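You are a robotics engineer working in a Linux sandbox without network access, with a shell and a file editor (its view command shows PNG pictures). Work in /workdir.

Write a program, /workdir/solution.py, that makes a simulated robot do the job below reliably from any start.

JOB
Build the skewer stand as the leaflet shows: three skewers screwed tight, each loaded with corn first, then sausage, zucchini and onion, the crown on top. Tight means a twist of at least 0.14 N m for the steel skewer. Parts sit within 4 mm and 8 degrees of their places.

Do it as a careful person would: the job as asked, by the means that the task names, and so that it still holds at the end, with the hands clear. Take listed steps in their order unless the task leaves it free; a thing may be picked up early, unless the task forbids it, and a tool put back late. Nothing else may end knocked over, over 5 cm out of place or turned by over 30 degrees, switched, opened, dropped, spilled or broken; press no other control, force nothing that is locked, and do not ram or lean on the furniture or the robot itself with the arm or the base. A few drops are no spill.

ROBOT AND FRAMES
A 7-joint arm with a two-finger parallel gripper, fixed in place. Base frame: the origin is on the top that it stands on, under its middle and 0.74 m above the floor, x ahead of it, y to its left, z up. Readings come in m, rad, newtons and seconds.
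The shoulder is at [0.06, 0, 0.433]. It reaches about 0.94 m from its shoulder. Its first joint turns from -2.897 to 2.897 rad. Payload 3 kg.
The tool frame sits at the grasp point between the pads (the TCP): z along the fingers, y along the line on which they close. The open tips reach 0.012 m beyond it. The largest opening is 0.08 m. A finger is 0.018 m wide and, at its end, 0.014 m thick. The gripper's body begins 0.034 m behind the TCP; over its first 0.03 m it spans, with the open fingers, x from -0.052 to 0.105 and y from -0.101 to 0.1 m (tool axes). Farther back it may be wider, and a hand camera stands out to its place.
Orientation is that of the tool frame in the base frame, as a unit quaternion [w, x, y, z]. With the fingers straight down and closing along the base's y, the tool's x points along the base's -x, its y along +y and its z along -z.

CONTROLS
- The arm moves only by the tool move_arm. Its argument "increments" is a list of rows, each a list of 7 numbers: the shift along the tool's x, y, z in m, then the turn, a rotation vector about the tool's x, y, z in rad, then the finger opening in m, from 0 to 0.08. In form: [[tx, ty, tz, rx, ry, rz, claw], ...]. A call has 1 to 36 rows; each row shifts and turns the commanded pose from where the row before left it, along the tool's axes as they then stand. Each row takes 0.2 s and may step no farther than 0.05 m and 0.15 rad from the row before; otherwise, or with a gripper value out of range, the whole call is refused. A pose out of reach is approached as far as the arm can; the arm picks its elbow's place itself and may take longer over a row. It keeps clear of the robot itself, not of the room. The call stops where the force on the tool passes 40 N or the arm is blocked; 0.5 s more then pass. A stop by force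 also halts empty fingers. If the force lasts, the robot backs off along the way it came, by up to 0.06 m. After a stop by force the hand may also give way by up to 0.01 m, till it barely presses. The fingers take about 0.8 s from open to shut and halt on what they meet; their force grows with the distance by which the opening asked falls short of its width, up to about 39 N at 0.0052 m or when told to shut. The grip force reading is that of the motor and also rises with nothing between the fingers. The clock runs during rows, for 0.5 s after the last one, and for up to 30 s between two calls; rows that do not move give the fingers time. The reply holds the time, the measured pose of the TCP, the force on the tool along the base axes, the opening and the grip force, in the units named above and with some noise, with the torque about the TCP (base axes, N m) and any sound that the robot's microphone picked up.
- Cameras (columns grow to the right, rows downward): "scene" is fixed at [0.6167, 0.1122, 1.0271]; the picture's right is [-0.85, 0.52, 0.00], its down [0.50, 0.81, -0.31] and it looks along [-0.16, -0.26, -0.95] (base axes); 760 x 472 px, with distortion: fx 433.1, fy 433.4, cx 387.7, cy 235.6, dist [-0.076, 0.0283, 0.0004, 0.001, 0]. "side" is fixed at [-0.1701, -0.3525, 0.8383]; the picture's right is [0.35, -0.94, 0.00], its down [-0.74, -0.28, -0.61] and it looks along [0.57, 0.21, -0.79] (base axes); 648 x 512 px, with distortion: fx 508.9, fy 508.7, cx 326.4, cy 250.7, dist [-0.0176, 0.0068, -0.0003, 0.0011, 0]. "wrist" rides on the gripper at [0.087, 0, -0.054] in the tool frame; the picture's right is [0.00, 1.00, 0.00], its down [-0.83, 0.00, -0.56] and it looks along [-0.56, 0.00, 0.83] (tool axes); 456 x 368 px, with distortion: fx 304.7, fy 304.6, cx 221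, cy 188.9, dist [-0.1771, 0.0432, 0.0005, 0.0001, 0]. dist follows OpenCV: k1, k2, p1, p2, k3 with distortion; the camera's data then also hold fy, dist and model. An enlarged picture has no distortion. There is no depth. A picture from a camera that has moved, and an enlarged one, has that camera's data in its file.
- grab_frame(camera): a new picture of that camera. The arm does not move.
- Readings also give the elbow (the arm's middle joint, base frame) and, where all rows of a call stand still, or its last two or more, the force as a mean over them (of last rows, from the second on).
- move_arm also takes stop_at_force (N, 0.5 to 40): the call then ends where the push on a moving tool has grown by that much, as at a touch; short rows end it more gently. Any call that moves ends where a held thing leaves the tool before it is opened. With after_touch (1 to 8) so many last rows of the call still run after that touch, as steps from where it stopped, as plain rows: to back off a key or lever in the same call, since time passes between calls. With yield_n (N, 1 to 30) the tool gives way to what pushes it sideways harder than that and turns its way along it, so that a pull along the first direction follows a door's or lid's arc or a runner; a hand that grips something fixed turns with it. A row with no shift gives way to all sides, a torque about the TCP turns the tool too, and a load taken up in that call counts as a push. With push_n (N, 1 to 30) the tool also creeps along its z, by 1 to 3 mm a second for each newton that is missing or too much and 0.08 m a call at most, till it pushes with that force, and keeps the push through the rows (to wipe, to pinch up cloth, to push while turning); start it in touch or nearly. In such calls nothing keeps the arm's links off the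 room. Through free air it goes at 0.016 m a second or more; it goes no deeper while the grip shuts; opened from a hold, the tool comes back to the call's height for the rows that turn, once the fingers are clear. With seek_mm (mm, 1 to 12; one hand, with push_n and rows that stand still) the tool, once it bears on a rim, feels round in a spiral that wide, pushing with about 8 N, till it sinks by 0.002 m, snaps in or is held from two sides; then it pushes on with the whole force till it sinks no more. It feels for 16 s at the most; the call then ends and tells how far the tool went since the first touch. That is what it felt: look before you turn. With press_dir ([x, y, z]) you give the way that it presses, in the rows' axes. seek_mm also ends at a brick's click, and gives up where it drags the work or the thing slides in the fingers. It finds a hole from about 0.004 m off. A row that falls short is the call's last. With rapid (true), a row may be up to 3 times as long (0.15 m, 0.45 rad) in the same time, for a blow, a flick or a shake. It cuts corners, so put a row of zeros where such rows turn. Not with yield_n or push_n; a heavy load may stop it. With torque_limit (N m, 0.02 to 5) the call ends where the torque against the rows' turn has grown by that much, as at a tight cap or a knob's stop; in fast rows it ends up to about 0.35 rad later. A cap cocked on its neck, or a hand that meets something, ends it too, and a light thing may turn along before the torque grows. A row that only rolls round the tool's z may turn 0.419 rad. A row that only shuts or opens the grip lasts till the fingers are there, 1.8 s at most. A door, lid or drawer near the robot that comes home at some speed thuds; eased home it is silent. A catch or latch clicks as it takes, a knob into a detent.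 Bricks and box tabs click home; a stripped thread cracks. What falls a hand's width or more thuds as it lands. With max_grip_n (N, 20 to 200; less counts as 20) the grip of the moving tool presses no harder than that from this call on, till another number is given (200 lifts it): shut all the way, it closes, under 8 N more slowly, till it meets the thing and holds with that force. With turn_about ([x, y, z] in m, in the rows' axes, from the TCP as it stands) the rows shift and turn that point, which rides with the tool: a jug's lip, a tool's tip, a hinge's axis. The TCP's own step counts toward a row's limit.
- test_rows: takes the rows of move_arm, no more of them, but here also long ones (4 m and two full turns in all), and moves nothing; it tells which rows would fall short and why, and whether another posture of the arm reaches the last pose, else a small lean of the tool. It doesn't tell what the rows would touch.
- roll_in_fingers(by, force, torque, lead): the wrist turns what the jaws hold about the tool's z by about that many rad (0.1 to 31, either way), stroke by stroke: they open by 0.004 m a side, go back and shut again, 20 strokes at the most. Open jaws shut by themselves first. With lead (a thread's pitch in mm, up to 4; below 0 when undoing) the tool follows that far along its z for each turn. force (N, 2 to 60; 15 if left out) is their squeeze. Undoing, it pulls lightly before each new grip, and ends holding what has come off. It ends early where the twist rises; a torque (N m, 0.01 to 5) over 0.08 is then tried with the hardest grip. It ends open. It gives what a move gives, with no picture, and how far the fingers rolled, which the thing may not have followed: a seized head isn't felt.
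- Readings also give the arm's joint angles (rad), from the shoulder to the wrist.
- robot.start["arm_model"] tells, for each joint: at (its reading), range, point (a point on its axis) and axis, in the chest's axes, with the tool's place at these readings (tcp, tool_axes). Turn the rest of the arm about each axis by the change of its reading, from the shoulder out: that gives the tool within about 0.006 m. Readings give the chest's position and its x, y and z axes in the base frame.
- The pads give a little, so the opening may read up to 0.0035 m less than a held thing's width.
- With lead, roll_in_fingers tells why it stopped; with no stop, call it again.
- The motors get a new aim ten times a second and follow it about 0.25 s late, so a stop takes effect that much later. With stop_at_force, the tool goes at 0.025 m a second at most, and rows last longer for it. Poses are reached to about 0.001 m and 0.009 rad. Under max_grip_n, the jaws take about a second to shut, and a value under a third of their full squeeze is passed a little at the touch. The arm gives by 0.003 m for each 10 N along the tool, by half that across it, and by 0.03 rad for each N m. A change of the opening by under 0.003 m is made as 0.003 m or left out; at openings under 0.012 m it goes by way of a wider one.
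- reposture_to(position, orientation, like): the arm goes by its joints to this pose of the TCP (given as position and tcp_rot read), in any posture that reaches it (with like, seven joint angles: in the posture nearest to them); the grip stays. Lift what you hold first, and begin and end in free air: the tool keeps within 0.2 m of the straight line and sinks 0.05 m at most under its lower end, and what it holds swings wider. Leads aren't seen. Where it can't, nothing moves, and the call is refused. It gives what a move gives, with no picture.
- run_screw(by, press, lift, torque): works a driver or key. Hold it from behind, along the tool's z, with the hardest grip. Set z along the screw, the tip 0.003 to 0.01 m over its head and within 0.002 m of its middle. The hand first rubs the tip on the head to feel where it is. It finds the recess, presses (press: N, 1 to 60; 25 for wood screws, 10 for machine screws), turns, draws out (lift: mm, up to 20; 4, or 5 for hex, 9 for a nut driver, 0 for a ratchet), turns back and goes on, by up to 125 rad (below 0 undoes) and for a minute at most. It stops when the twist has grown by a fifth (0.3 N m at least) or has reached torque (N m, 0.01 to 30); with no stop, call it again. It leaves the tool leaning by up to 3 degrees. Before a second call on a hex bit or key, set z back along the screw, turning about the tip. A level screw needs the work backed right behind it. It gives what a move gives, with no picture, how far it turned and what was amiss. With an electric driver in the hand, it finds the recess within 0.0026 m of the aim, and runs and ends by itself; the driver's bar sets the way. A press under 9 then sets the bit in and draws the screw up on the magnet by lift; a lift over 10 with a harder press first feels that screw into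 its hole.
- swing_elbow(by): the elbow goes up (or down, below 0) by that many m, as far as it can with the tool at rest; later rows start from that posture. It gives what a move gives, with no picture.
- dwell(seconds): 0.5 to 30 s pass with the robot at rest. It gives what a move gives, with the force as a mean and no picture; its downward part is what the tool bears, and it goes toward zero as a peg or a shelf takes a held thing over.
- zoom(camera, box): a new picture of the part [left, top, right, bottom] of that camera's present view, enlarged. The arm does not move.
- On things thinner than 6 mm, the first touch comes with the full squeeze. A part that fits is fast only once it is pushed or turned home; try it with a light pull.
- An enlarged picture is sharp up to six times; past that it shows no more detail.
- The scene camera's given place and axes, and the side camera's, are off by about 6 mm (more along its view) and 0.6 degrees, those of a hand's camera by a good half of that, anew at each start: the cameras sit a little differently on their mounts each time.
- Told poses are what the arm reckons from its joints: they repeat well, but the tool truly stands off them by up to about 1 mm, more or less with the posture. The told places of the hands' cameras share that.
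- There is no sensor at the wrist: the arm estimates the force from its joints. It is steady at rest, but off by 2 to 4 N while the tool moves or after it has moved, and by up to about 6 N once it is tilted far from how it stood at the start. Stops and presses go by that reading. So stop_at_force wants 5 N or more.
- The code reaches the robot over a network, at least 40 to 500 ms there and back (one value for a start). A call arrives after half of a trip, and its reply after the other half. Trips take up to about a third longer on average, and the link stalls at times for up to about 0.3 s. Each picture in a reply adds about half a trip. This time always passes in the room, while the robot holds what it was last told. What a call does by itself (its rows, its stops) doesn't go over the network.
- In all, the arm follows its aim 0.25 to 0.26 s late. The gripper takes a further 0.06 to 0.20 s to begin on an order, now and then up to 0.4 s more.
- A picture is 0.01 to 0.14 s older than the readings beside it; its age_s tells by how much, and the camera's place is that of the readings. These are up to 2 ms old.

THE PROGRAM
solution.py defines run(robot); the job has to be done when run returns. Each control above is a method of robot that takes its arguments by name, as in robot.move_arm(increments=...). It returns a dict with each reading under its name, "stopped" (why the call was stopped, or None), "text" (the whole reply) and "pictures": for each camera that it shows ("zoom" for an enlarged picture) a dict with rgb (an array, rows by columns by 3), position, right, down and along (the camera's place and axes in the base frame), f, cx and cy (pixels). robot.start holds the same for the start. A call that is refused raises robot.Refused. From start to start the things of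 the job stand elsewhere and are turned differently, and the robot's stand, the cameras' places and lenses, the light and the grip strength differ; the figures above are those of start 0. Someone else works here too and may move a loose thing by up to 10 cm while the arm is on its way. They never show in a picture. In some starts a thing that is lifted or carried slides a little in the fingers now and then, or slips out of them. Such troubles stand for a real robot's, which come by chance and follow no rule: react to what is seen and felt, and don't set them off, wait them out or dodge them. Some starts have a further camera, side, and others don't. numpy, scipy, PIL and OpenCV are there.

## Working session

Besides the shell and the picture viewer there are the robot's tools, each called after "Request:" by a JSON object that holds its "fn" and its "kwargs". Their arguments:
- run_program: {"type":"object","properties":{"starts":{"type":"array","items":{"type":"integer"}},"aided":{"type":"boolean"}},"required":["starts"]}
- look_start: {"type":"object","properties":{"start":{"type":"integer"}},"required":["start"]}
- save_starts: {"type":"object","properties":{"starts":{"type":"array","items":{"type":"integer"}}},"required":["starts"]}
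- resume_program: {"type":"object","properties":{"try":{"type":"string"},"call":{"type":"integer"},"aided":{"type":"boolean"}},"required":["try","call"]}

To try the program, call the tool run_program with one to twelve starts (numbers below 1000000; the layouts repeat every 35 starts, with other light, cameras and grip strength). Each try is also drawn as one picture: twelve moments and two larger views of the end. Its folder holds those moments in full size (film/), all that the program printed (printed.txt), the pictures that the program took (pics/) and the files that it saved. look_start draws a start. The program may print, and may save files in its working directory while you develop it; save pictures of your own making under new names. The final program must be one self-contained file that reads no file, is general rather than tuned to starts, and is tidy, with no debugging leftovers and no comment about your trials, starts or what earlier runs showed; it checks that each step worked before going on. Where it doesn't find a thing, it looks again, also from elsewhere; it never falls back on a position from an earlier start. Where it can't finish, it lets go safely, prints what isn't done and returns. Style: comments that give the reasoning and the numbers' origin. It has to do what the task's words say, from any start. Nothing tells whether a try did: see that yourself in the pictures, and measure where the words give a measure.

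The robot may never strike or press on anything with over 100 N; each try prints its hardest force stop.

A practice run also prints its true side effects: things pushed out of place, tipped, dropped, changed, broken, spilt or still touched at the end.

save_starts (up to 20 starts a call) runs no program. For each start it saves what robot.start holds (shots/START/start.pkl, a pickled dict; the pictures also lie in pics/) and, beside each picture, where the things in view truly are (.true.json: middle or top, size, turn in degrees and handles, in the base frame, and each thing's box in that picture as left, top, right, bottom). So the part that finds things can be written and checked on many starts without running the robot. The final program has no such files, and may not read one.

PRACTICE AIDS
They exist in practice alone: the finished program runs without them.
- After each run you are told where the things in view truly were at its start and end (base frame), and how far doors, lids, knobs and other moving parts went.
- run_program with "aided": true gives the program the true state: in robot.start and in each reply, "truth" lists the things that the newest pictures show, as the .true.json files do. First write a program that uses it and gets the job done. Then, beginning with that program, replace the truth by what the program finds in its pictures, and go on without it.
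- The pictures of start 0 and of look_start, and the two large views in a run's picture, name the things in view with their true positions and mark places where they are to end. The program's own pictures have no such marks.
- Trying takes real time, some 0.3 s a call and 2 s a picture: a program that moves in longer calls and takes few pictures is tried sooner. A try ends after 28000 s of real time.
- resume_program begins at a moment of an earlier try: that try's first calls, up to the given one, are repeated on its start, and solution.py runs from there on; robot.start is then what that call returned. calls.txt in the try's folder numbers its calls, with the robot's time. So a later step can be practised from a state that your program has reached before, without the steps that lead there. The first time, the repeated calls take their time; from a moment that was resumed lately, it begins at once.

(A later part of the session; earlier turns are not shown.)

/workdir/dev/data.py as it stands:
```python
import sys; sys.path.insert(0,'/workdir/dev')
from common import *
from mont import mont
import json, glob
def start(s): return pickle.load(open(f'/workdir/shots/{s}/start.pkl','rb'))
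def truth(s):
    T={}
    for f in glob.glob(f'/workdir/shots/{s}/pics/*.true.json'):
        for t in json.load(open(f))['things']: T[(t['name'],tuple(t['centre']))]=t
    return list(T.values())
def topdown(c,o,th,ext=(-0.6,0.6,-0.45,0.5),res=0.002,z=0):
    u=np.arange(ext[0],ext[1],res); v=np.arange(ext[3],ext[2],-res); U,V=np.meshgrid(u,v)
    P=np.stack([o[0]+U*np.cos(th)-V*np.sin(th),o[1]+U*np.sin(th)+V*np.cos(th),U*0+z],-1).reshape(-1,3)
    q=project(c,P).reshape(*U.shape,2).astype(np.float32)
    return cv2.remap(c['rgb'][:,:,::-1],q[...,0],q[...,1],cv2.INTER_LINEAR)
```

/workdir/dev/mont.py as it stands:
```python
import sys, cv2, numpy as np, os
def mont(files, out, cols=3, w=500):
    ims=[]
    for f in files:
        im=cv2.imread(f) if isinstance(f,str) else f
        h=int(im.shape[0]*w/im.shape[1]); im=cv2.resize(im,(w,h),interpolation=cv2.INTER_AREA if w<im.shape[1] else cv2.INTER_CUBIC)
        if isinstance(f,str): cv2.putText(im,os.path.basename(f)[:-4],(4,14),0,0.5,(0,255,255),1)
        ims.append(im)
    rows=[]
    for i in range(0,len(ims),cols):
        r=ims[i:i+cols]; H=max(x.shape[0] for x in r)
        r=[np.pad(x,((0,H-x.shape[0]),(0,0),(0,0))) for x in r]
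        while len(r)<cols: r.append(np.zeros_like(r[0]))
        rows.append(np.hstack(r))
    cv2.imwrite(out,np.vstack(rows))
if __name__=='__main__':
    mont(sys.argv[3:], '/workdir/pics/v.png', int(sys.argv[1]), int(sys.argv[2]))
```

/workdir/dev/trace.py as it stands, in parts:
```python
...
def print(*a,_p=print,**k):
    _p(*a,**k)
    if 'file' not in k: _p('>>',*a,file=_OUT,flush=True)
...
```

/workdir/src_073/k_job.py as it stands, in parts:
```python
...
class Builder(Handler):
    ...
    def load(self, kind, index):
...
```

```bash
cd /workdir; cat src/h_plan.py
```

```text
# ---------------------------------------------------------------------------- planning

SEATED, THREAD_START = 0.014, 0.017  # underside of a skewer that is screwed home, or only set on
TIPS = SEATED + SKEWER_LENGTH
NEEDED = {"skewer": 3, **{kind: 3 for kind in FOODS}, "crown": 1}
LEVELS = dict(zip(NEEDED, np.cumsum([SEATED, FOOT_HEIGHT, *(food.height for food in FOODS.values())])))
HOVER = 0.21  # with the TCP this high, the fingers pass 0.028 over the tips
NEAR = 0.045  # the last look is taken this far before a grip
ABOVE = 0.008  # a held part is lined up this far over what it goes on
RELEASE = 0.012  # the fingers open this much wider than a part to let it go
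ENOUGH, LEAST = 0.012, 0.002  # a gap that covers all errors of the plan, and the least that is tried
REGRIP = 0.008  # what it costs, weighed as lost gap, to set a part down and take it anew
# Height of the TCP over a part's underside, and the width held there. The fingertips stay
# 0.004 over the table; a skewer's tip stays 0.015 short of the hand's body.
GRIPS = {"skewer": (0.136, 2 * ROD_RADIUS), "crown": (0.025, 2 * KNOB_RADIUS),
         **{kind: (0.016, 2 * food.radius) for kind, food in FOODS.items()}}
YAWS = np.array([pose(turn=angle * UP) for angle in np.radians(np.arange(0, 360, 7.5))])
SURE = 0.6  # belief in a part: one close look at a real one gives about this, a false one far less
# A plan's path runs from its goal back up; its work is the turn or the pull that is made there.
Plan = namedtuple("Plan", "merit gap path opening work", defaults=[None])
Route = namedtuple("Route", "gap path")


class Part:
    """A part and its pose: in the base frame, or in tool axes while it is held."""

    def __init__(self, kind, frame, belief=1.0):
        self.kind, self.pose, self.belief = kind, frame, belief
        self.seen_from = np.inf  # the distance of the look that gave the pose
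        self.misses = 0  # how often the hand has come for it in vain

    @property
    def spot(self):
        return self.pose[:3, 3]


def grip_at(height, pitch):
    """The hand on a part's axis, in that part's axes."""
    return pose(height * UP) @ FINGERS_DOWN @ pose(turn=(0, pitch, 0))


def backed(tools, directions, distance):
    result = np.array(tools)
    result[..., :3, 3] += directions * distance
    return result


def ways_out(tools, aside=None):
    """Paths from these poses up to HOVER: along the fingers, straight up, outward, or aside."""
    along, up = -tools[:, :3, 2], np.broadcast_to(UP, (len(tools), 3))
    outward = unit(UP + unit((tools[:, :3, 3] - SHOULDER) * [1, 1, 0]))
    ways = [(along, along), (along, up), (up, up), (along, outward)]
    if aside is not None:
        ways.append((unit(aside + 0.5 * up), unit(aside + 3 * up)))
    paths = []
    for first, then in ways:
        near = backed(tools, first, NEAR)
        top = backed(near, then, (HOVER - near[:, 2, 3:]).clip(0) / then[:, 2:])
        stops = [tools + (near - tools) * share for share in (0, 0.5, 1)]
        paths.append(np.stack(stops + [near + (top - near) * share for share in (0.25, 0.5, 0.75, 1)], 1))
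    return np.concatenate(paths)


def descents(tools, drop):
    """Upright paths of this length that end in these poses."""
    return np.stack([backed(tools, UP, rise) for rise in np.linspace(0, drop, 2 + int(drop / 0.03))], 1)


def turn_between(tools, other):
    return Rotation.from_matrix(tools[:, :3, :3] @ other[:3, :3].T).magnitude()


def best_first(plans):
    return sorted((plan for plan in plans if plan.gap > LEAST), key=lambda plan: -plan.merit)


class Layout:
    """What is known to be where, and the ways for the hand between it."""

    def __init__(self, room, pan=None, loose=()):
        self.room, self.pan, self.loose = room, pan, list(loose)
        self.order = (0, 1, 2)  # the studs in the order of work, in thirds of a turn from the handle's opposite
        self.stacks = [[], [], []]  # the kinds on each stud, from the bottom up; the crown counts to the last
        self.bumps = []  # tool poses at which the arm met something that no plan foresaw

    def stud(self, index, height=0.0):
        return self.pan @ pose(STUD_CIRCLE * level(np.pi + self.order[index] * TURN / 3) + height * UP)

    def home(self, kind, index):
        """Where a part belongs on the stand."""
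        return self.pan @ pose(LEVELS[kind] * UP, np.pi * UP) if kind == "crown" else self.stud(index, LEVELS[kind])

    def built(self, without=None):
        """The parts on the stand, but for those on the stud of that number."""
        return [Part(kind, self.home(kind, index))
                for index, stack in enumerate(self.stacks) if index != without for kind in stack]

    def missing(self, kind):
        return NEEDED[kind] - sum(stack.count(kind) for stack in self.stacks)

    def likely(self):
        """The loose parts that are sure, and as many doubtful ones as are still missing."""
        parts = []
        for kind in NEEDED:
            missing = self.missing(kind)
            known = sorted((part for part in self.loose if part.kind == kind), key=lambda part: -part.belief)
            parts += [part for rank, part in enumerate(known) if rank < missing or missing and part.belief >= SURE]
        return parts

    def points(self, without=None):
        """Points on everything but one loose part, or but what is on the stud of that number."""
        parts = self.likely()
        if isinstance(without, Part):  # whatever else is thought to be in its very place is a mistake
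            parts = [part for part in parts if apart(part.spot, without.spot) > 0.02]
        parts += [] if self.pan is None else [Part("pan", self.pan), *self.built(without)]
        return np.vstack([np.zeros((0, 3))] + [place(part.pose, part_points(part.kind)) for part in parts])

    def gaps(self, paths, opening, held=None, without=None, joints=True):
        """The least gap along each path; -1 where the table or, if asked, the joints forbid it."""
        hand, count = hand_boxes(opening), paths.shape[1]
        free = self.room.above_table(paths[:, 0], hand)
        if joints:
            free &= Posture(paths.reshape(-1, 4, 4)).possible().reshape(-1, count).all(1)
        gaps, points = np.where(free, AMPLE, -1.0), self.points(without)
        boxes = hand + (part_boxes(held.kind, held.pose) if held else [])
        for tools in (paths[:, :1], paths[:, 1:]):  # most paths fail at their goal already
            live = gaps > 0
            if tools[live].size:
                least = self.room.clearance(tools[live].reshape(-1, 4, 4), boxes, points).reshape(live.sum(), -1).min(1)
                gaps[live] = np.minimum(gaps[live], least)
        return gaps

    def merits(self, paths, gaps):
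        """How good paths are. A gap counts in full up to ENOUGH; all else is weighed as lost gap."""
        arm, ends = Posture(paths[:, 0]), paths[:, 0]
        merit = np.minimum(gaps, ENOUGH) + 0.1 * gaps
        merit -= 0.003 * ramp(abs(wrap(arm.twist - TWIST_MIDDLE)), TWIST_PLAY - 0.5, TWIST_PLAY)
        merit -= 0.006 * (ramp(arm.span, 0.69, arm.STRETCHED) + ramp(arm.span, 0.26, 0.22))
        # A folded arm, or a wrist that is nearly straight, makes the elbow swing far aside.
        merit -= 0.003 * ramp(arm.span, 0.34, 0.22) + 0.003 * ramp(arm.wrist_bend, 0.6, 0.0)
        for bump in self.bumps:
            merit -= 0.01 * ramp(apart(ends[:, :3, 3], bump[:3, 3]), 0.1, 0.05) * ramp(turn_between(ends, bump), 0.8, 0)
        return merit

    def ranked(self, paths, opening, cost, like, **options):
        """The best plans for these paths. Between equals, little turning from like wins."""
        gaps = self.gaps(paths, opening, **options)
        merit = self.merits(paths, gaps) - cost - 0.0003 * turn_between(paths[:, 0], like)
        return [Plan(merit[k], gaps[k], paths[k], opening) for k in np.argsort(-merit)[:6]]

    def plan_take(self, part, like, puts=None):
        """Ways to grip a part, best first; puts gives the ways to put on a part that is held so.

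        The hand leans only as far as it must: for reach, or to clear a wall or the robot.
        A slice at the very end of the reach is taken a little high and short of its middle.
        """
        height, width = GRIPS[part.kind]
        opening, found = min(width + 0.018, 0.08), []
        # On the skewers the fingers must stand between the crown's arms: the camera is over one, or opposite.
        turns, yaws = (YAWS[:9:8], THIRDS) if part.kind == "crown" else (YAWS[:1], YAWS)
        for lean in (0, 0.15, 0.3, 0.45, 0.6, 0.75):
            if any(plan.merit > ENOUGH + 0.001 - 0.008 * lean for plan in found):
                break
            spots = [(0, 0)] + ([(0, 0.004), (0.004, 0.004)] if part.kind in FOODS else [])
            for turn, pitch, (short, high) in product(turns, {lean, -min(lean, 0.45)}, spots):
                rise = 0 if part.kind == "skewer" else max(high, 0.006 * np.sin(lean))
                grip = turn @ pose((short, 0, 0)) @ grip_at(height + rise, pitch)
                cost = 0.008 * lean + 0.5 * (short + high)
                if puts:
                    later = [plan.merit for plan in puts(Part(part.kind, inverse(grip)))]
                    cost += np.clip(ENOUGH - max(later, default=-1), 0, REGRIP)
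                found += self.ranked(ways_out(part.pose @ yaws @ grip), opening, cost, like, without=part)
        return best_first(found)

    def plan_pick_up(self, part, like):
        """Ways to grip a fallen part, best first; their work is its pose in the hand for setting down.

        Low over the table the hand can lean by 0.45 towards its camera and by 0.7 away. What
        is left of a slice's tilt then, up to 0.75, is less than the 0.88 at which it would fall
        back on its rim. A skewer is held higher up, where the hand can lean all the way, yet
        as near to its heavy foot as may be. Where no such grip has room, any other will do to
        lay it down in the open first.
        """
        opening, found = GRIPS[part.kind][1] + 0.024, []
        hand, rod = hand_boxes(opening), line((0, 0, 0), SKEWER_LENGTH * UP, 0.004)
        heights = [top_of(part.kind) / 2] if part.kind in FOODS else (0.05, 0.075, 0.1, 0.13)
        for height, pitch in product(heights, np.linspace(-2.4, 2.4, 33)):
            grip = later = grip_at(height, pitch)
            if part.kind in FOODS:
                later = grip_at(0.02, np.clip(pitch, -0.45, 0.7))
            elif narrowed(np.ones(1), rod, grip[None], hand) < 0.006:
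                continue
            stands = abs(pitch) < 1.85 and self.room.above_table(later[None], hand)[0]
            lever = height * np.sin(tilt(part.pose))
            cost = 0.008 * tilt(inverse(later) @ grip) + 0.002 * abs(pitch) + 0.05 * lever + REGRIP * (not stands)
            grips = part.pose @ YAWS @ grip
            grips = grips[grips[:, 2, 2] < -0.7]
            for rise in (0.002, 0.005, 0.008, 0.011, 0.014) if len(grips) else ():
                paths = ways_out(backed(grips, UP, rise))
                # A rod lies so low that both fingertips must get down to the table: the jaws had better be level.
                rolled = (abs(paths[:, 0, 2, 1]) - 0.1).clip(0) * (part.kind == "skewer")
                for plan in self.ranked(paths, opening, cost + 0.2 * rise + 0.1 * rolled, like, without=part):
                    as_it_lies = inverse(plan.path[0]) @ pose(plan.path[0, :3, 3] * [1, 1, 0])
                    found.append(plan._replace(work=inverse(later) if stands else as_it_lies))
        return best_first(found)

    def best_pull(self, part, like):
        """Of the shifts along the table that a slice can be given, the one that makes it easiest to grip."""
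        def ease(shift):
            moved, trial = Part(part.kind, shifted(part.pose, shift)), copy(self)
            trial.loose = [moved if other is part else other for other in self.loose]
            plans = trial.plan_take(moved, like)
            return max([plan.merit for plan in plans], default=-1) - 0.03 * np.linalg.norm(shift)

        others, pulls = cKDTree(self.points(part)), []
        for length, angle in product((0.03, 0.06, 0.09), bearing(part.spot) + np.radians(np.arange(90, 271, 22.5))):
            rims = np.vstack([circle(FOODS[part.kind].radius, 0.005, 16, part.spot + share * length * level(angle))
                              for share in (0.4, 0.7, 1)])
            level_way = np.ptp(self.room.headroom(rims)) < 0.001
            if level_way and min(others.query(rims)[0].min(), self.room.distance(rims).min()) > 0.008:
                pulls.append(length * level(angle))
        gains = np.array([ease(pull) for pull in pulls]) - ease(np.zeros(3))
        return next((pulls[k] for k in np.argsort(-gains) if gains[k] > 0.003 and self.plan_drag(part, pulls[k], like)), None)

    def plan_drag(self, part, pull, like):
        """Ways to pull a slice out of a nook with the corner of one fingertip in its hole, best first.

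        The other finger leads, so the hand's wide body stays 0.04 farther out than for a grip.
        Rolled by 0.1 the corner dips by over 0.001, and the leading finger clears the board.
        """
        found, yaws = [], np.concatenate([YAWS @ pose(turn=k * TURN / len(YAWS) / 3 * UP) for k in range(3)])
        for side, roll, pitch in product((-1, 1), (0.1, 0.2), (-0.3, -0.2, -0.14, 0.14, 0.2, 0.3)):
            hand = pose(turn=(0, pitch, 0)) @ pose((-np.copysign(0.009, pitch), side * 0.04, 0.012)) @ FINGERS_DOWN
            strokes = np.stack([
                shifted(part.pose, share * pull) @ yaws
                @ pose((top_of(part.kind) - 0.001) * UP, (-side * np.interp(share, (0, 1 / 3), (roll, 0.1)), 0, 0)) @ hand
                for share in np.linspace(0, 1, 7)], 1)
            strokes = strokes[side * strokes[:, -1, :3, 1] @ unit(pull) > 0.5]
            after = np.concatenate([strokes, descents(strokes[:, -1], 0.1)], 1)
            gaps = self.gaps(after.reshape(-1, 1, 4, 4), 0.08, without=part).reshape(len(after), -1).min(1)
            for k in [k for k in np.argsort(-gaps)[:12] if gaps[k] > LEAST]:
                cost = 0.008 * (roll + abs(abs(pitch) - 0.2)) + max(ENOUGH - gaps[k], 0)
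                found += [plan._replace(work=inverse(strokes[k, 0]) @ strokes[k]) for plan in self.ranked(
                    ways_out(strokes[k, :1], unit(pull)), 0.08, cost, like, without=part)]
        return best_first(found)

    def adapted(self, plan, planned, part):
        """A plan to take a part, moved to the part's newest pose; None if it is no longer good there."""
        middle = GRIPS[part.kind][0] * UP
        turn = rotation_vector(part.pose @ inverse(planned))
        if part.kind != "crown":
            turn = np.cross(planned[:3, 2], part.pose[:3, 2])
        change = pose(place(part.pose, middle), turn) @ pose(-place(planned, middle))
        path = change @ plan.path
        gap = self.gaps(path[None], plan.opening, without=part)[0]
        good = gap > max(LEAST, min(plan.gap, ENOUGH) - 0.004) and np.linalg.norm(turn) < 0.1
        return plan._replace(gap=gap, path=path) if good and apart(part.spot, planned[:3, 3]) < 0.02 else None

    def plan_put(self, held, goal, entry, like, **options):
        """Ways to lower a held part straight down to a goal, from just over the height entry."""
        tools = goal @ (THIRDS if held.kind == "crown" else YAWS) @ inverse(held.pose)
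        paths = descents(tools, entry + ABOVE - goal[2, 3])
        # With the camera over the stand, the stacks would hide the pan's outline.
        inward = unit((self.pan - goal)[:3, 3] * [1, 1, 0]) * (held.kind != "crown")
        cost = 0.002 * (tools[:, :3, 0] @ inward).clip(0)
        return best_first(self.ranked(paths, GRIPS[held.kind][1] + RELEASE, cost, like, **options))

    def plan_load(self, held, index, like):
        """Ways to thread a slice on a skewer, till the tip is 0.01 short of the hand's body.

        The crown is brought right down, unless the hand has to lean too far for that.
        """
        if held.kind == "crown":
            home = self.home("crown", index)
            return self.plan_put(held, home, TIPS, like) or self.plan_put(held, shifted(home, 0.015 * UP), TIPS, like)
        depth = 0.024 + inverse(held.pose)[2, 3]
        return self.plan_put(held, self.stud(index, TIPS - depth), TIPS, like, without=index)

    def plan_turn(self, index, grip, drop, opening, sweeps):
        """Ways to come down by drop to a grip (in a stud's axes) and turn clockwise about the stud.

        Of the sweeps given (as steps of YAWS), a longer one wins if there is room for it.
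        """
        paths = descents(self.stud(index) @ YAWS[::-1] @ grip, drop)
        gaps = self.gaps(paths, opening, without=index)
        ease = self.merits(paths, gaps)
        found = []
        for sweep in sweeps:
            least_gap, least_ease = (np.min([np.roll(values, -k) for k in range(sweep + 1)], 0)
                                     for values in (gaps, ease))
            first, angle = least_ease.argmax(), sweep * TURN / len(YAWS)
            found.append(Plan(least_ease[first] + 0.003 * np.log(angle), least_gap[first], paths[first], opening, angle))
        return found

    def plan_strokes(self, index, held=None):
        """Ways to spin a skewer down by its rod, best first: one that is held, or that is on its stud."""
        if held and tilt(held.pose) < np.pi - 0.65:
            return []  # the fingers would hide its foot from the camera
        height = GRIPS["skewer"][0]
        grips = [inverse(held.pose)] if held else [grip_at(height, pitch) for pitch in (0, 0.3, 0.45, 0.6)]
        drop = STUD_TOP + ABOVE - THREAD_START if held else HOVER - height - THREAD_START
        return best_first([one for grip in grips for one in self.plan_turn(
            index, pose(THREAD_START * UP) @ grip, drop, 0.02, range(8, 37, 4))])

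    def plan_tighten(self, index):
        """Ways to grip a skewer's foot with the fingertips and turn it by 45 degrees, best first.

        The hand leans by 37 degrees, so that the rod passes 0.007 in front of its body, and
        rolls by 7 degrees, so that it passes 0.003 beside the camera's stalk. The deeper the
        pads reach down the foot, the better they hold; the tips stay 0.004 over the pan's floor.
        Rolled to the first side they hold a little better, and half the sweep is a last resort.
        """
        found = []
        for (side, side_cost), (sweep, sweep_cost) in product(((1, 0), (-1, 0.003)), ((6, 0), (3, ENOUGH))):
            rod = unit(np.array([0.75, 0.15 * side, -1]))
            turn = Rotation.align_vectors([UP, (1, 0, 0)], [rod, (1, 0, 0)], weights=[np.inf, 1])[0].as_matrix()
            plan, = self.plan_turn(index, pose((-0.004, 0, 0.031), turn), HOVER - 0.025, 0.04, [sweep])
            found.append(plan._replace(merit=plan.merit - side_cost - sweep_cost))
        return best_first(found)

    def best_order(self, pan):
        """The merit of the hardest foot to tighten, and the order of the bare studs that makes it best.

        The skewers before stand in the way, and so may the loose ones; those nearest go on first.
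        """
        done, parts = NEEDED["skewer"] - self.missing("skewer"), self.likely()
        skewers = sorted((part for part in parts if part.kind == "skewer"),
                         key=lambda part: apart(part.spot, pan[:3, 3]))

        def merit(order, index):
            trial = Layout(self.room, pan, [part for part in parts if part not in skewers[:index + 1 - done]])
            trial.order, trial.stacks = order, [["skewer"]] * index
            return max((plan.merit for plan in trial.plan_tighten(index)), default=-1)

        return max(((min(merit(order, index) for index in range(done, 3)), order)
                    for order in permutations(range(3)) if order[:done] == self.order[:done]),
                   key=lambda entry: entry[0])

    def plan_draw(self, like):
        """Ways to draw the pan 0.03 away from the leaflet by a bare stud; none unless that helps with the feet."""
        now, others = self.best_order(self.pan)[0], Layout(self.room, None, self.loose)
        grips = np.concatenate([self.stud(index, STUD_TOP) @ YAWS @ FINGERS_DOWN for index in range(3)])
        paths = descents(grips, HOVER - STUD_TOP)
        for pull in 0.03 * level(heading(self.room.corner[:3, 0]) + np.radians([0, 45, -45])):
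            if now > ENOUGH - 0.004:
                break
            outline = place(shifted(self.pan, pull), part_points("pan"))
            room = min(cKDTree(others.points()).query(outline)[0].min(), self.room.past_board(outline).min())
            if room > 0.005 and self.best_order(shifted(self.pan, pull))[0] > now + 0.003:
                free = others.gaps(backed(paths, pull, 1), 0.02) > ENOUGH
                plans = others.ranked(paths[free], 0.02, 0, like) if free.any() else []
                return best_first([plan._replace(work=pull) for plan in plans])
        return []

    def route(self, start, goal, opening, held=None):
        """Poses from one place over the table to another: the lowest arc with room to spare."""
        hang = max(0.012, GRIPS[held.kind][0]) if held else 0.012
        ends = self.gaps(np.array([[start], [goal]]), opening, held, joints=False)
        best_gap, best = -np.inf, None
        for height, (inner, outer), (most_twist, most_lean) in product(
                (TIPS + hang + 0.025, 0.29, 0.35, 0.43), ((0, 1), (0.36, 0.6), (0.38, 0.42)),
                ((np.pi, np.pi), (TWIST_PLAY - 0.2, 0))):
            low = (-np.pi, inner, height, TWIST_MIDDLE - most_twist, -most_lean, -most_lean)
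            high = (np.pi, outer, 1, TWIST_MIDDLE + most_twist, most_lean, most_lean)
            vias = [from_polar(polar(end).clip(low, high)) for end in (start, goal)]
            legs = arc(start, vias[0]), arc(*vias) + arc(vias[1], goal)
            # Wherever the hand is, it must get away: the first leg need only get no nearer to anything.
            first, rest = (self.gaps(np.array(leg)[:, None], opening, held, joints=leg is legs[1]).min() for leg in legs)
            gap, path = min(rest, first + max(0, 2 * LEAST - ends[0])), legs[0] + legs[1]
            if gap > best_gap + 0.001:
                best_gap, best = gap, path
            if gap >= max(min(0.025, *(ends - 0.001)), 2 * LEAST):
                break
        return Route(best_gap, best)

    def vantage(self, point, used):
        """A pose from which the camera sees a place well, away from the eyes used before."""
        tools = np.array([
            hand_pose(SHOULDER * [1, 1, 0] + radius * level(bearing(point) + aside) + height * UP, twist, pitch)
            for aside, radius, height, twist, pitch in product(
                (-0.3, 0, 0.3), (0.33, 0.42, 0.51, 0.6), (0.24, 0.31), TURN / 4 * np.arange(-1, 3), (0, 0.3, 0.55))])
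        # The camera's place and axis in the tool frame, from the robot's description.
        eyes, axes = tools[:, :3] @ (0.087, 0, -0.054, 1), tools[:, :3, :3] @ (-0.56, 0, 0.83)
        sight = unit(point - eyes)
        cost = np.linalg.norm(point - eyes, axis=1) + 0.8 * (1 - dot(sight, axes)[:, 0]) + 0.6 * (1 + sight[:, 2])
        cost += sum(0.2 * ramp(np.linalg.norm(eyes - eye, axis=1), 0.15, 0.0) for eye in used)
        gaps = self.gaps(tools[:, None], 0.08)
        return next((tools[k] for k in np.argsort(cost) if gaps[k] > 0.025 and self.room.in_line(eyes[k], point)), None)

    def free_places(self, kind, near):
        """Level places with room for a part and the fingers, nearest first. Steel shows only on wood."""
        places = plan_grid(SHOULDER, 0.6, 0.03, 0.0).reshape(-1, 3)
        places = places[ramp(apart(places, SHOULDER), 0.36, 0.56) % 1 > 0]
        places = places[[self.room.on_table(one, 0.1) for one in places]]
        beyond = self.room.past_board(places)
        places[beyond < 0, 2] = BOARD_HEIGHT
        room = np.minimum(cKDTree(self.points()[:, :2]).query(places[:, :2])[0], self.room.distance(places) - 0.06)
        room = np.minimum(room, (abs(beyond) if kind in FOODS else beyond) + 0.01)
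        room = np.minimum(room, apart(places, self.pan[:3, 3]) - 2 * PAN_RADIUS)  # the hand's room for the feet
        return places[np.argsort(0.05 * apart(places, near) - np.minimum(room, 0.08))]
```

```bash
cd /workdir; cat dev/trace.py; ls runs | tail -30; python3 - <<'E'
import pickle,glob,numpy as np,re
for d in sorted(glob.glob('runs/0[67]*_start*')):
    try: st=pickle.load(open(d+'/states.pkl','rb'))
    except Exception as e: continue
    break
print(type(st), len(st))
x=st[5] if isinstance(st,list) else None
print(type(x), x if not isinstance(x,(tuple,list,dict)) else [type(y) for y in x])
E
head -c 1500 runs/073_start153/trace.txt; head -5 runs/073_start153/calls.txt
```

```text
# dev only: prints what the job does, and the truth beside it when aided
import time as _time, traceback as _tb, pickle
np.set_printoptions(precision=4,suppress=True,linewidth=200)
_KIND={'corn wheel':'corn','sausage slice':'sausage','zucchini slice':'zucchini','onion slice':'onion','steel skewer':'skewer','skewer crown':'crown','skewer pan':'pan'}
class _Spy:
    def __init__(s,r): s.r=r; s.start=r.start; s.Refused=r.Refused; s.n=0; s.t=0; s.truth=r.start.get('truth')
    def __getattr__(s,name):
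        f=getattr(s.r,name)
        def g(**k):
            s.n+=1
            try: o=f(**k)
            except s.Refused as e:
                _FULL.append((name,k,str(e))); raise
            s.t=o.get('time',s.t); _FULL.append((name,k,_lean(o)))
            if o.get('truth'): s.truth=o['truth']
            _CALLS.append((s.n,s.t,name,*[o.get(k) for k in ('position','tcp_rot','joint angles','wrist_force','wrist_torque','opening','stopped','truth')]))
            heard=[l for l in o['text'].split('\n') if l.startswith('heard')]
            if o.get('stopped') or heard: _say(s,'  !',(o.get('stopped') or '').split(';')[0].replace('the force on the tool changed by as much as was asked','touch')[:150],*heard,'z',o['position'][2],'F',o['wrist_force'])
            return o
        return g
_OUT=open('trace.txt','w'); _CALLS=[]; _FULL=[]
def _lean(o): return {k:({c:{a:b for a,b in p.items() if a!='rgb'} for c,p in v.items()} if k=='pictures' else v) for k,v in o.items() if k!='truth'}
def _say(r,*a): print('%d/%.0f'%(r.n,r.t),*a,file=_OUT,flush=True)
def print(*a,_p=print,**k):
    _p(*a,**k)
    if 'file' not in k: _p('>>',*a,file=_OUT,flush=True)
def _near(r,kind,p):
    c=[t for t in (r.truth or []) if _KIND.get(t['name'])==kind]
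    if not c: return ''
    t=min(c,key=lambda t:np.linalg.norm(np.array(t['centre'])-p)); return 'true-est %s tilt %s'%(((np.array(t['centre'])-p)*1e3).round(1),t['tilt'])
def _mid(kind,P): return place(P,(0.0105,0,0.017) if kind=='crown' else (0,0,(FOODS[kind].height if kind in FOODS else 0.156)/2))
def _wrap(cls,name,after,before=None):
    f=getattr(cls,name)
    def g(self,*a,**k):
        if before: before(self,*a,**k)
        o=f(self,*a,**k)
        if after: after(self,o,*a,**k)
        return o
    setattr(cls,name,g)
_VIEWS=[]
def _looked(s,v): (_VIEWS.append((s.robot.n,v.opening,dict(position=v.told[:3,3],right=v.told[:3,0],down=v.told[:3,1],along=v.told[:3,2]))),_keep(s))
_wrap(Scout,'look',_looked)
def _state(s):
    L=s.layout
    return dict(error=s.camera.error,wood=s.camera.wood,seat=s.camera.seat,room=(L.room.corner,*L.room.frames),pan=L.pan,order=L.order,stacks=[list(x) for x in L.stacks],loose=[(p.kind,p.pose,p.belief) for p in L.loose],held=s.held and (s.held.kind,s.held.pose,s.in_sight))
_STATES={}
def _keep(s):
    if s.layout: _STATES[s.robot.n]=_state(s)
def _surveyed(s,o):
    _say(s.robot,'surveyed; seat',(s.camera.error[:3,3]*1e3).round(1),'pan',s.layout.pan[:2,3],_near(s.robot,'pan',place(s.layout.pan,(0.0117,0,0.013))),{k:[round(float(p.belief),1) for p in s.layout.loose if p.kind==k] for k in NEEDED})
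_wrap(Scout,'survey',_surveyed)
_wrap(Scout,'locate',lambda s,o,part,views:(len(views)>1 or not o) and _say(s.robot,'  locate',len(views),part.kind,o,part.spot.round(3),'tilt %.0f'%np.degrees(tilt(part.pose)),_near(s.robot,part.kind,_mid(part.kind,part.pose))))
_wrap(Handler,'close_in',lambda s,p,part,*a:_say(s.robot,'  plan gap %.0f lean %.2f r %.2f twist %.0f q3 %.2f'%(p.gap*1e3,np.pi-tilt(p.path[0]),apart(part.spot,SHOULDER),np.degrees(polar(p.path[0])[3]),s.arm.reading['joint angles'][2])))
def _cg(s,view):
    _keep(s); P=view.tool@s.held.pose; now=s.measure_held(view,s.in_sight,0.002); d=inverse(s.in_sight)@now.pose
    _say(s.robot,'  held o',s.arm.reading['opening'],'ref-est',((s.in_sight-s.held.pose)[:3,3]*1e3).round(1),'now-ref',((now.pose-s.in_sight)[:3,3]*1e3).round(1),'%.1f deg s%.2f'%(np.degrees(np.linalg.norm(rotation_vector(d))),now.support),_near(s.robot,s.held.kind,_mid(s.held.kind,P)))
_wrap(Handler,'check_grip',None,_cg)
_wrap(Scout,'locate_pan',lambda s,o,v:apart(s._pan[:3,3],s.layout.pan[:3,3])>0.0006 and _say(s.robot,'  pan moved',((s.layout.pan-s._pan)[:2,3]*1e3).round(1),'%.2f deg'%np.degrees(rotation_vector(s.layout.pan@inverse(s._pan))[2])),lambda s,v:setattr(s,'_pan',s.layout.pan))
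_wrap(Scout,'follow_pan',lambda s,o,**k:_say(s.robot,'  follow_pan',((s.layout.pan-s._pan0)[:2,3]*1e3).round(1),'%.2f deg'%np.degrees(rotation_vector(s.layout.pan@inverse(s._pan0))[2]),_near(s.robot,'pan',place(s.layout.pan,(0.0117,0,0.013)))),lambda s,**k:setattr(s,'_pan0',s.layout.pan))
def _st(a,o,point,target,n): a._aim=(point,target); a._off=(place(a.tool,point)-target)[:2]
_wrap(Arm,'steer',_st)
_wrap(Arm,'sink',lambda a,o,*x,**k:k and hasattr(a,'_off') and _say(a.robot,'  sink off',(a._off*1e3).round(1),'->',((place(a.tool,a._aim[0])-a._aim[1])[:2]*1e3).round(1),'z %.4f'%place(a.tool,a._aim[0])[2]))
_wrap(Arm,'swing_to',None,lambda a,g:a.robot.n>40 and _say(a.robot,'  reposture from',np.round(a.reading['joint angles'],2)))
for _n in ('screw_on','tighten','load','set_down'):
    _wrap(Builder,_n,None,lambda s,*a,_n=_n:(_keep(s),_say(s.robot,_n.upper(),*a)))
def _tr(s,index,*a): _say(s.robot,'  skewer',[(t['centre'][2],t['yaw'],t['tilt']) for t in (s.robot.truth or []) if t['name']=='steel skewer' and apart(t['centre'],s.layout.stud(index)[:3,3])<0.02])
_wrap(Builder,'screw_on',lambda s,o,i:_tr(s,i)); _wrap(Builder,'tighten',lambda s,o,i:(_tr(s,i),))
_wrap(Builder,'wrench',lambda s,o,*a:_say(s.robot,'  twist %.2f'%o,_CALLS[-4][8]))
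_wrap(Scout,'in_place',lambda s,o,part:_say(s.robot,'  in_place',o,'looks',sum(v[0]>s._n0 for v in _VIEWS),_near(s.robot,part.kind,_mid(part.kind,part.pose))),lambda s,p:setattr(s,'_n0',s.robot.n))
def _sw(a):
    out=unit(Posture(a.tool[None]).wrist[0]-SHOULDER); left,e=unit(np.cross(UP,out)),a.reading['elbow']-SHOULDER
    return np.arctan2(e@left,e@np.cross(out,left))
_wrap(Arm,'lift_elbow',lambda a,o:abs(a._s[0])>0.2 and _say(a.robot,'  elbow %.2f -> %.2f q3 %.2f'%(a._s[0],_sw(a),a.reading['joint angles'][2]),((a.tool-a._s[1])[:3,3]*1e3).round(1)),lambda a:setattr(a,'_s',(_sw(a),a.tool)))
_wrap(Layout,'best_pull',lambda s,o,part,like:print('pull',part.kind,o))
_wrap(Layout,'plan_draw',lambda s,o,like:o and print('draw',o[0].work,o[0].gap))
_run=run
def run(robot):
    spy=_Spy(robot); t0=_time.time()
    try: _run(spy)
    except Exception: print(_tb.format_exc())
    finally:
        _say(spy,'END real %.0f cpu %.0f'%(_time.time()-t0,_time.process_time())); pickle.dump((_STATES,_VIEWS,_CALLS),open('states.pkl','wb')); pickle.dump((_lean(robot.start),_FULL),open('full.pkl','wb'))
_wrap(Scout,'examine',lambda s,o,kind,m:_say(s.robot,'  examine',kind,m.round(3),o and (o.spot.round(3),'tilt %.0f'%np.degrees(tilt(o.pose)),_near(s.robot,kind,_mid(kind,o.pose)))))
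_FALLEN=[]
def _fell(s,f): _FALLEN.append((_state(s),f.kind,f.pose)); pickle.dump(_FALLEN,open('fallen.pkl','wb'))
_wrap(Handler,'stand_up',None,_fell)
_wrap(Handler,'reach_down',lambda s,p,plans,what:'fallen' in what and _say(s.robot,'  pick up gap %.0f lean %.2f later %.2f'%(p.gap*1e3,np.pi-tilt(p.path[0]),np.pi-tilt(p.work))))
071_start130
071_start131
071_start132
071_start133
071_start134
071_start135
072_start136
072_start137
072_start138
072_start139
072_start140
072_start141
072_start142
072_start143
072_start144
072_start145
072_start146
072_start147
073_start148
073_start149
073_start150
073_start151
073_start152
073_start153
073_start154
073_start155
073_start156
073_start157
073_start158
073_start159
<class 'tuple'> 3
<class 'NoneType'> None
56/92 surveyed; seat [-0.  -1.5 -4.1] pan [ 0.2804 -0.3248] true-est [-0.4  0.1  0. ] tilt 0 {'skewer': [1.0, 1.0, 1.0], 'corn': [1.0, 1.0, 1.0], 'sausage': [1.0, 1.0, 1.0], 'zucchini': [1.0, 1.0, 1.0], 'onion': [1.0, 1.0, 1.0, 0.2], 'crown': [1.0]}
56/92 SCREW_ON 0
61/104   locate 2 skewer True [ 0.117 -0.43   0.   ] tilt 0 true-est [0.  0.3 0. ] tilt 0
61/104   plan gap 30 lean 0.00 r 0.43 twist -45 q3 -0.78
68/120   elbow -0.86 -> -0.86 q3 -1.87 [0. 0. 0.]
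69/120   held o 0.0056 ref-est [0.3 0.2 0. ] now-ref [0.4 0.  0. ] 0.0 deg s0.88 true-est [-0.6 -0.8 -0.5] tilt 0
71/126   ! stopped in row 17: touch z 0.1529 F [0.4, 1.4, -0.2]
71/126   sink off [ 0.1 -0.2] -> [-0. -0.] z 0.0171
77/168   skewer [(0.092, 101.0, 0)]
77/168 TIGHTEN 0
79/174   elbow -0.60 -> -0.21 q3 -0.52 [-0.2 -0.3  0.3]
79/174   reposture from [-0.36 -0.4  -0.52  2.64 -0.25  0.87 -0.82]
89/187   follow_pan [0.5 0.1] -0.23 deg true-est [-1.   0.2  0. ] tilt 0
96/206   twist 0.21 0.0284
100/213   twist 0.09 0.028
104/220   twist 0.18 0.028
108/226   twist 0.34 0.028
112/232   twist 0.10 0.0282
116/237   twist 0.13 0.0284
125/252   follow_pan [1.1 0.2] -0.74 deg true-est [-0.2 -0.   0. ] tilt 0
125/252   skewer [(0.092, 78.0, 0)]
125/252 SCREW_ON 1
130/258   locate 2 skewer True [ 0.057 -0.444  0.   ] tilt 0 true-est [0.1 0.5 0. ] tilt 0
130/258   plan gap 30 lean 0.00 r 0.44 twist 53 q3 -0.56
137/272   held o 0.0056 ref-est [ 0.1 -0.1 -0. ] now-ref [-0.5  0.2  0. ] 0.0 deg s0.90 true-est [-1.  -0.2  0.5] t1 1.9 s move_arm
2 4.2 s reposture_to
3 5.1 s move_arm
4 5.3 s grab_frame
5 7.1 s reposture_to
```

```bash
cd /workdir; cat > dev/t140.py <<'E'
import pickle,glob,numpy as np
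rows=[]
for d in sorted(glob.glob('/workdir/runs/0[67]*_start*')):
    try: S,V,C=pickle.load(open(d+'/states.pkl','rb'))
    except Exception as e: continue
    q=np.array([[c[0],*c[5]] for c in C if c[5] is not None])
    big=q[abs(q[:,5])>1.6]
    rows.append(d)
    if len(big): print(d[-12:],len(C),'n|q5|>1.6',len(big),'>2.2',(abs(q[:,5])>2.2).sum(),'calls',int(big[0,0]),int(big[-1,0]),'max',abs(q[:,5]).max().round(2),'min q6',q[:,6].min().round(2))
print(len(rows))
E
python3 dev/t140.py
```

```text
/062_start63 72 n|q5|>1.6 1 >2.2 1 calls 34 34 max 2.61 min q6 -0.44
/063_start63 333 n|q5|>1.6 19 >2.2 17 calls 34 153 max 2.85 min q6 -0.58
064_start100 530 n|q5|>1.6 10 >2.2 4 calls 284 499 max 2.6 min q6 -0.32
064_start104 508 n|q5|>1.6 8 >2.2 3 calls 81 477 max 2.34 min q6 -0.16
064_start105 562 n|q5|>1.6 1 >2.2 0 calls 40 40 max 1.63 min q6 0.0Traceback (most recent call last):
  File "/workdir/dev/t140.py", line 7, in <module>
    big=q[abs(q[:,5])>1.6]
              ~^^^^^
IndexError: too many indices for array: array is 1-dimensional, but 2 were indexed
```

```bash
cd /workdir; sed -i 's/^    big=q/    if q.ndim<2: continue\n    big=q/' dev/t140.py; python3 dev/t140.py
```

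```text
/062_start63 72 n|q5|>1.6 1 >2.2 1 calls 34 34 max 2.61 min q6 -0.44
/063_start63 333 n|q5|>1.6 19 >2.2 17 calls 34 153 max 2.85 min q6 -0.58
064_start100 530 n|q5|>1.6 10 >2.2 4 calls 284 499 max 2.6 min q6 -0.32
064_start104 508 n|q5|>1.6 8 >2.2 3 calls 81 477 max 2.34 min q6 -0.16
064_start105 562 n|q5|>1.6 1 >2.2 0 calls 40 40 max 1.63 min q6 0.0
069_start112 394 n|q5|>1.6 2 >2.2 1 calls 163 180 max 2.49 min q6 -0.31
069_start113 400 n|q5|>1.6 3 >2.2 2 calls 233 285 max 2.85 min q6 -0.44
069_start114 1617 n|q5|>1.6 23 >2.2 6 calls 79 1478 max 2.41 min q6 -0.45
069_start115 638 n|q5|>1.6 14 >2.2 10 calls 81 338 max 2.87 min q6 -0.57
069_start116 424 n|q5|>1.6 8 >2.2 6 calls 86 249 max 2.9 min q6 -0.42
069_start117 506 n|q5|>1.6 5 >2.2 2 calls 162 452 max 2.43 min q6 -0.44
069_start118 652 n|q5|>1.6 6 >2.2 1 calls 111 540 max 2.21 min q6 -0.43
069_start119 1483 n|q5|>1.6 20 >2.2 13 calls 163 1436 max 2.88 min q6 -0.5
070_start120 345 n|q5|>1.6 6 >2.2 0 calls 55 291 max 1.9 min q6 -0.43
070_start123 373 n|q5|>1.6 4 >2.2 0 calls 57 60 max 1.96 min q6 -0.36
070_start124 501 n|q5|>1.6 13 >2.2 10 calls 82 435 max 2.88 min q6 -0.55
070_start125 541 n|q5|>1.6 25 >2.2 9 calls 109 538 max 2.86 min q6 -0.5
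070_start126 367 n|q5|>1.6 8 >2.2 4 calls 151 239 max 2.87 min q6 -0.43
070_start127 256 n|q5|>1.6 5 >2.2 2 calls 141 217 max 2.84 min q6 -0.02
071_start128 980 n|q5|>1.6 8 >2.2 6 calls 428 857 max 2.88 min q6 -0.48
071_start129 849 n|q5|>1.6 10 >2.2 4 calls 343 794 max 2.82 min q6 -0.32
071_start130 120 n|q5|>1.6 1 >2.2 0 calls 111 111 max 2.17 min q6 -0.12
071_start131 1159 n|q5|>1.6 45 >2.2 29 calls 129 1148 max 2.87 min q6 -0.58
071_start132 734 n|q5|>1.6 73 >2.2 64 calls 314 712 max 2.88 min q6 -0.58
071_start133 768 n|q5|>1.6 5 >2.2 2 calls 177 668 max 2.86 min q6 -0.3
071_start134 571 n|q5|>1.6 5 >2.2 3 calls 90 150 max 2.86 min q6 -0.46
071_start135 827 n|q5|>1.6 6 >2.2 2 calls 462 736 max 2.83 min q6 -0.57
072_start136 665 n|q5|>1.6 4 >2.2 0 calls 444 448 max 1.98 min q6 -0.48
072_start143 562 n|q5|>1.6 5 >2.2 0 calls 73 77 max 1.66 min q6 -0.34
073_start148 654 n|q5|>1.6 1 >2.2 1 calls 593 593 max 2.85 min q6 -0.12
073_start153 304 n|q5|>1.6 49 >2.2 49 calls 204 304 max 2.88 min q6 -0.58
67
```

```bash
cd /workdir; ls runs/073_start153/pics | head -8; ls runs/073_start153/pics | wc -l; cat dev/lib.py | head -60; cat dev/mk.py; python3 - <<'E'
import pickle
s,calls=pickle.load(open('runs/073_start153/full.pkl','rb'))
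print(s.keys(), s['pictures'].keys())
print([ (i,n) for i,(n,a,r) in enumerate(calls) if not isinstance(r,str) and r.get('pictures')][:12])
print(calls[3])
E
```

```text
000_scene.json
000_scene.png
000_side.json
000_side.png
000_wrist.json
000_wrist.png
005_wrist.json
005_wrist.png
124
import sys, glob, pickle, json
sys.path.insert(0,'/workdir/dev')
exec(''.join(open(f).read() for f in sorted(glob.glob('/workdir/src/[a-y]_*.py'))))
from mont import mont
from data import truth
np.set_printoptions(precision=4,suppress=True,linewidth=200)
def surveys(only=None):
    out={}
    for f in sorted(glob.glob('/workdir/runs/01[34]_start*/log.pkl')):
        s=int(f.split('start')[1].split('/')[0])
        if only and s not in only: continue
        log,st=pickle.load(open(f,'rb')); cam=Camera(st)
        out[s]=[View(c,cam,0.08) for l,c,t in log]
    return out
def bgr(v,s=1,gam=0.8):
    return cv2.resize((255*(v.rgb[:,:,::-1]/255.)**gam).astype(np.uint8),None,fx=s,fy=s,interpolation=cv2.INTER_CUBIC)
def dots(im,q,s=1,col=(0,0,255),r=0):
    for p in q: cv2.circle(im,tuple(np.round((p+0.5)*s-0.5).astype(int)),r,col,-1)
def show(L,cols,w): mont(L,'/workdir/pics/v.png',cols,w)
KIND={'corn wheel':'corn','sausage slice':'sausage','zucchini slice':'zucchini','onion slice':'onion','steel skewer':'skewer','skewer crown':'crown','skewer pan':'pan'}
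def true_pose(t,room=None):
    k=KIND[t['name']]; c=np.array(t['centre']); yaw=np.radians(t['yaw'])
    if k=='pan': return pose(c*[1,1,0],(yaw-np.pi/2)*UP)@pose((-0.0117,0,0))
    if k=='crown': return pose(c-0.017*UP,(yaw+np.pi/2)*UP)@pose((-0.0105,0,0))
    P=pose(c)
    if t['tilt']>3 and room is not None and k in FOODS:
        l=place(inverse(room.frames[1]),c); d=np.r_[l[:2]-BOARD[0,:2],BOARD[1,:2]-l[:2]]; i=d.argmin()
        out=room.corner[:3,:3]@[[-1,0,0],[0,-1,0],[1,0,0],[0,1,0]][i]
        P=pose(c,np.cross(UP,out)*np.radians(t['tilt']))
    return P@pose(-(FOODS[k].height if k in FOODS else SKEWER_LENGTH)/2*UP)
def true_layout(s):
    room=Room(*pickle.load(open('/workdir/dev/rooms.pkl','rb'))[s]); T=[t for t in truth(s) if t['name'] in KIND]
    lay=Layout(room,[true_pose(t) for t in T if t['name']=='skewer pan'][0])
    lay.loose=[Part(KIND[t['name']],true_pose(t,room)) for t in T if t['name']!='skewer pan']
    return lay
def load(run):
    d=glob.glob(f'/workdir/runs/{run}')[0]; log,st=pickle.load(open(d+'/log.pkl','rb')); cam=Camera(st)
    files=[f for f in sorted(glob.glob(d+'/pics/*_wrist.png'),key=lambda f:int(f.split('/')[-1].split('_')[0])) if '/000_' not in f]
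    assert len(files)>=len(log),(len(files),len(log))
    for e,f in zip(log,files):
        e['file']=f; e['view']=View(dict(e['pic'],rgb=cv2.imread(f)[:,:,::-1]),cam,e['opening'])
    return log,st,cam
def offsets(shape,frame,v,reach=0.002):
    """rows: body xyz, along xyz, outward offset (m), clear, for the points in view"""
    E=shape(place(inverse(frame),v.eye)); tagged=[]
    p=Probe(v,shape,frame,reach); o,c=p.peaks()
    return np.c_[E[p.use,:6],o,c]
def calibrated(run,s):
    log,st,cam=load(run); lay=true_layout(s); cam.wood=wood_colour([e['view'] for e in log[:7]])
    V=[e['view'] for e in log if e['tag'].startswith('pan')]
    f=fit(pan_shape,lay.pan,V,(0.003,0.003,0,0,0,0.03),0.012,seat_doubt=(0.003,0.003,0.007,0.006,0.006,0.006))
    f=fit(pan_shape,f.pose,V,(0.001,0.001,0,0,0,0.01),0.003,seat_doubt=(0.002,0.002,0.002,0.004,0.004,0.004))
    cam.doubt=0.002
    for e in log: e['view']=View(dict(e['pic'],rgb=cv2.imread(e['file'])[:,:,::-1]),cam,e['opening'])
    return log,cam,f.pose
def crop(v,P,size,pts=None,n=380,gam=0.7):
    q=v.pixels(P); h=size*v.focal[0]/np.linalg.norm(P-v.eye)/2; k=2*h/n
    M=np.array([[k,0,q[0]-h],[0,k,q[1]-h]]); im=cv2.warpAffine(bgr(v,1,gam),M,(n,n),flags=cv2.INTER_CUBIC|cv2.WARP_INVERSE_MAP)
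    if pts is not None:
        for p in (v.pixels(pts)-q+h)/k: cv2.circle(im,tuple(np.round(p).astype(int).clip(-999,999)),1,(0,0,255),-1)
# builds solution.py = src + the given dev files
import sys,glob
src=''.join(open(f).read() for f in sorted(glob.glob('/workdir/src/[a-y]_*.py')))
for f in sys.argv[1:]: src+='\n'+open(f).read()
open('/workdir/solution.py','w').write(src)
dict_keys(['stopped', 'text', 'time', 'position', 'tcp_rot', 'wrist_force', 'wrist_torque', 'opening', 'grip_force', 'joint angles', 'elbow', 'chest position', 'chest axes', 'pictures', 'arm_model']) dict_keys(['scene', 'wrist', 'side'])
[(3, 'grab_frame'), (6, 'grab_frame'), (9, 'grab_frame'), (12, 'grab_frame'), (15, 'grab_frame'), (18, 'grab_frame'), (21, 'grab_frame'), (24, 'grab_frame'), (28, 'grab_frame'), (32, 'grab_frame'), (36, 'grab_frame'), (39, 'grab_frame')]
('grab_frame', {'camera': 'wrist'}, {'stopped': None, 'text': 'taken', 'taken': '', 'pictures': {'wrist': {'position': array([ 0.06  , -0.2846,  0.5582]), 'right': array([1.    , 0.0023, 0.0025]), 'down': array([ 0.0016, -0.9632,  0.2687]), 'along': array([ 0.003 , -0.2687, -0.9632]), 'f': 304.7, 'cx': 221.0, 'cy': 188.9, 'fy': 304.6, 'dist': array([-1.771e-01,  4.320e-02,  5.000e-04,  1.000e-04,  0.000e+00]), 'model': 'radial', 'age_s': 0.043}}})
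```

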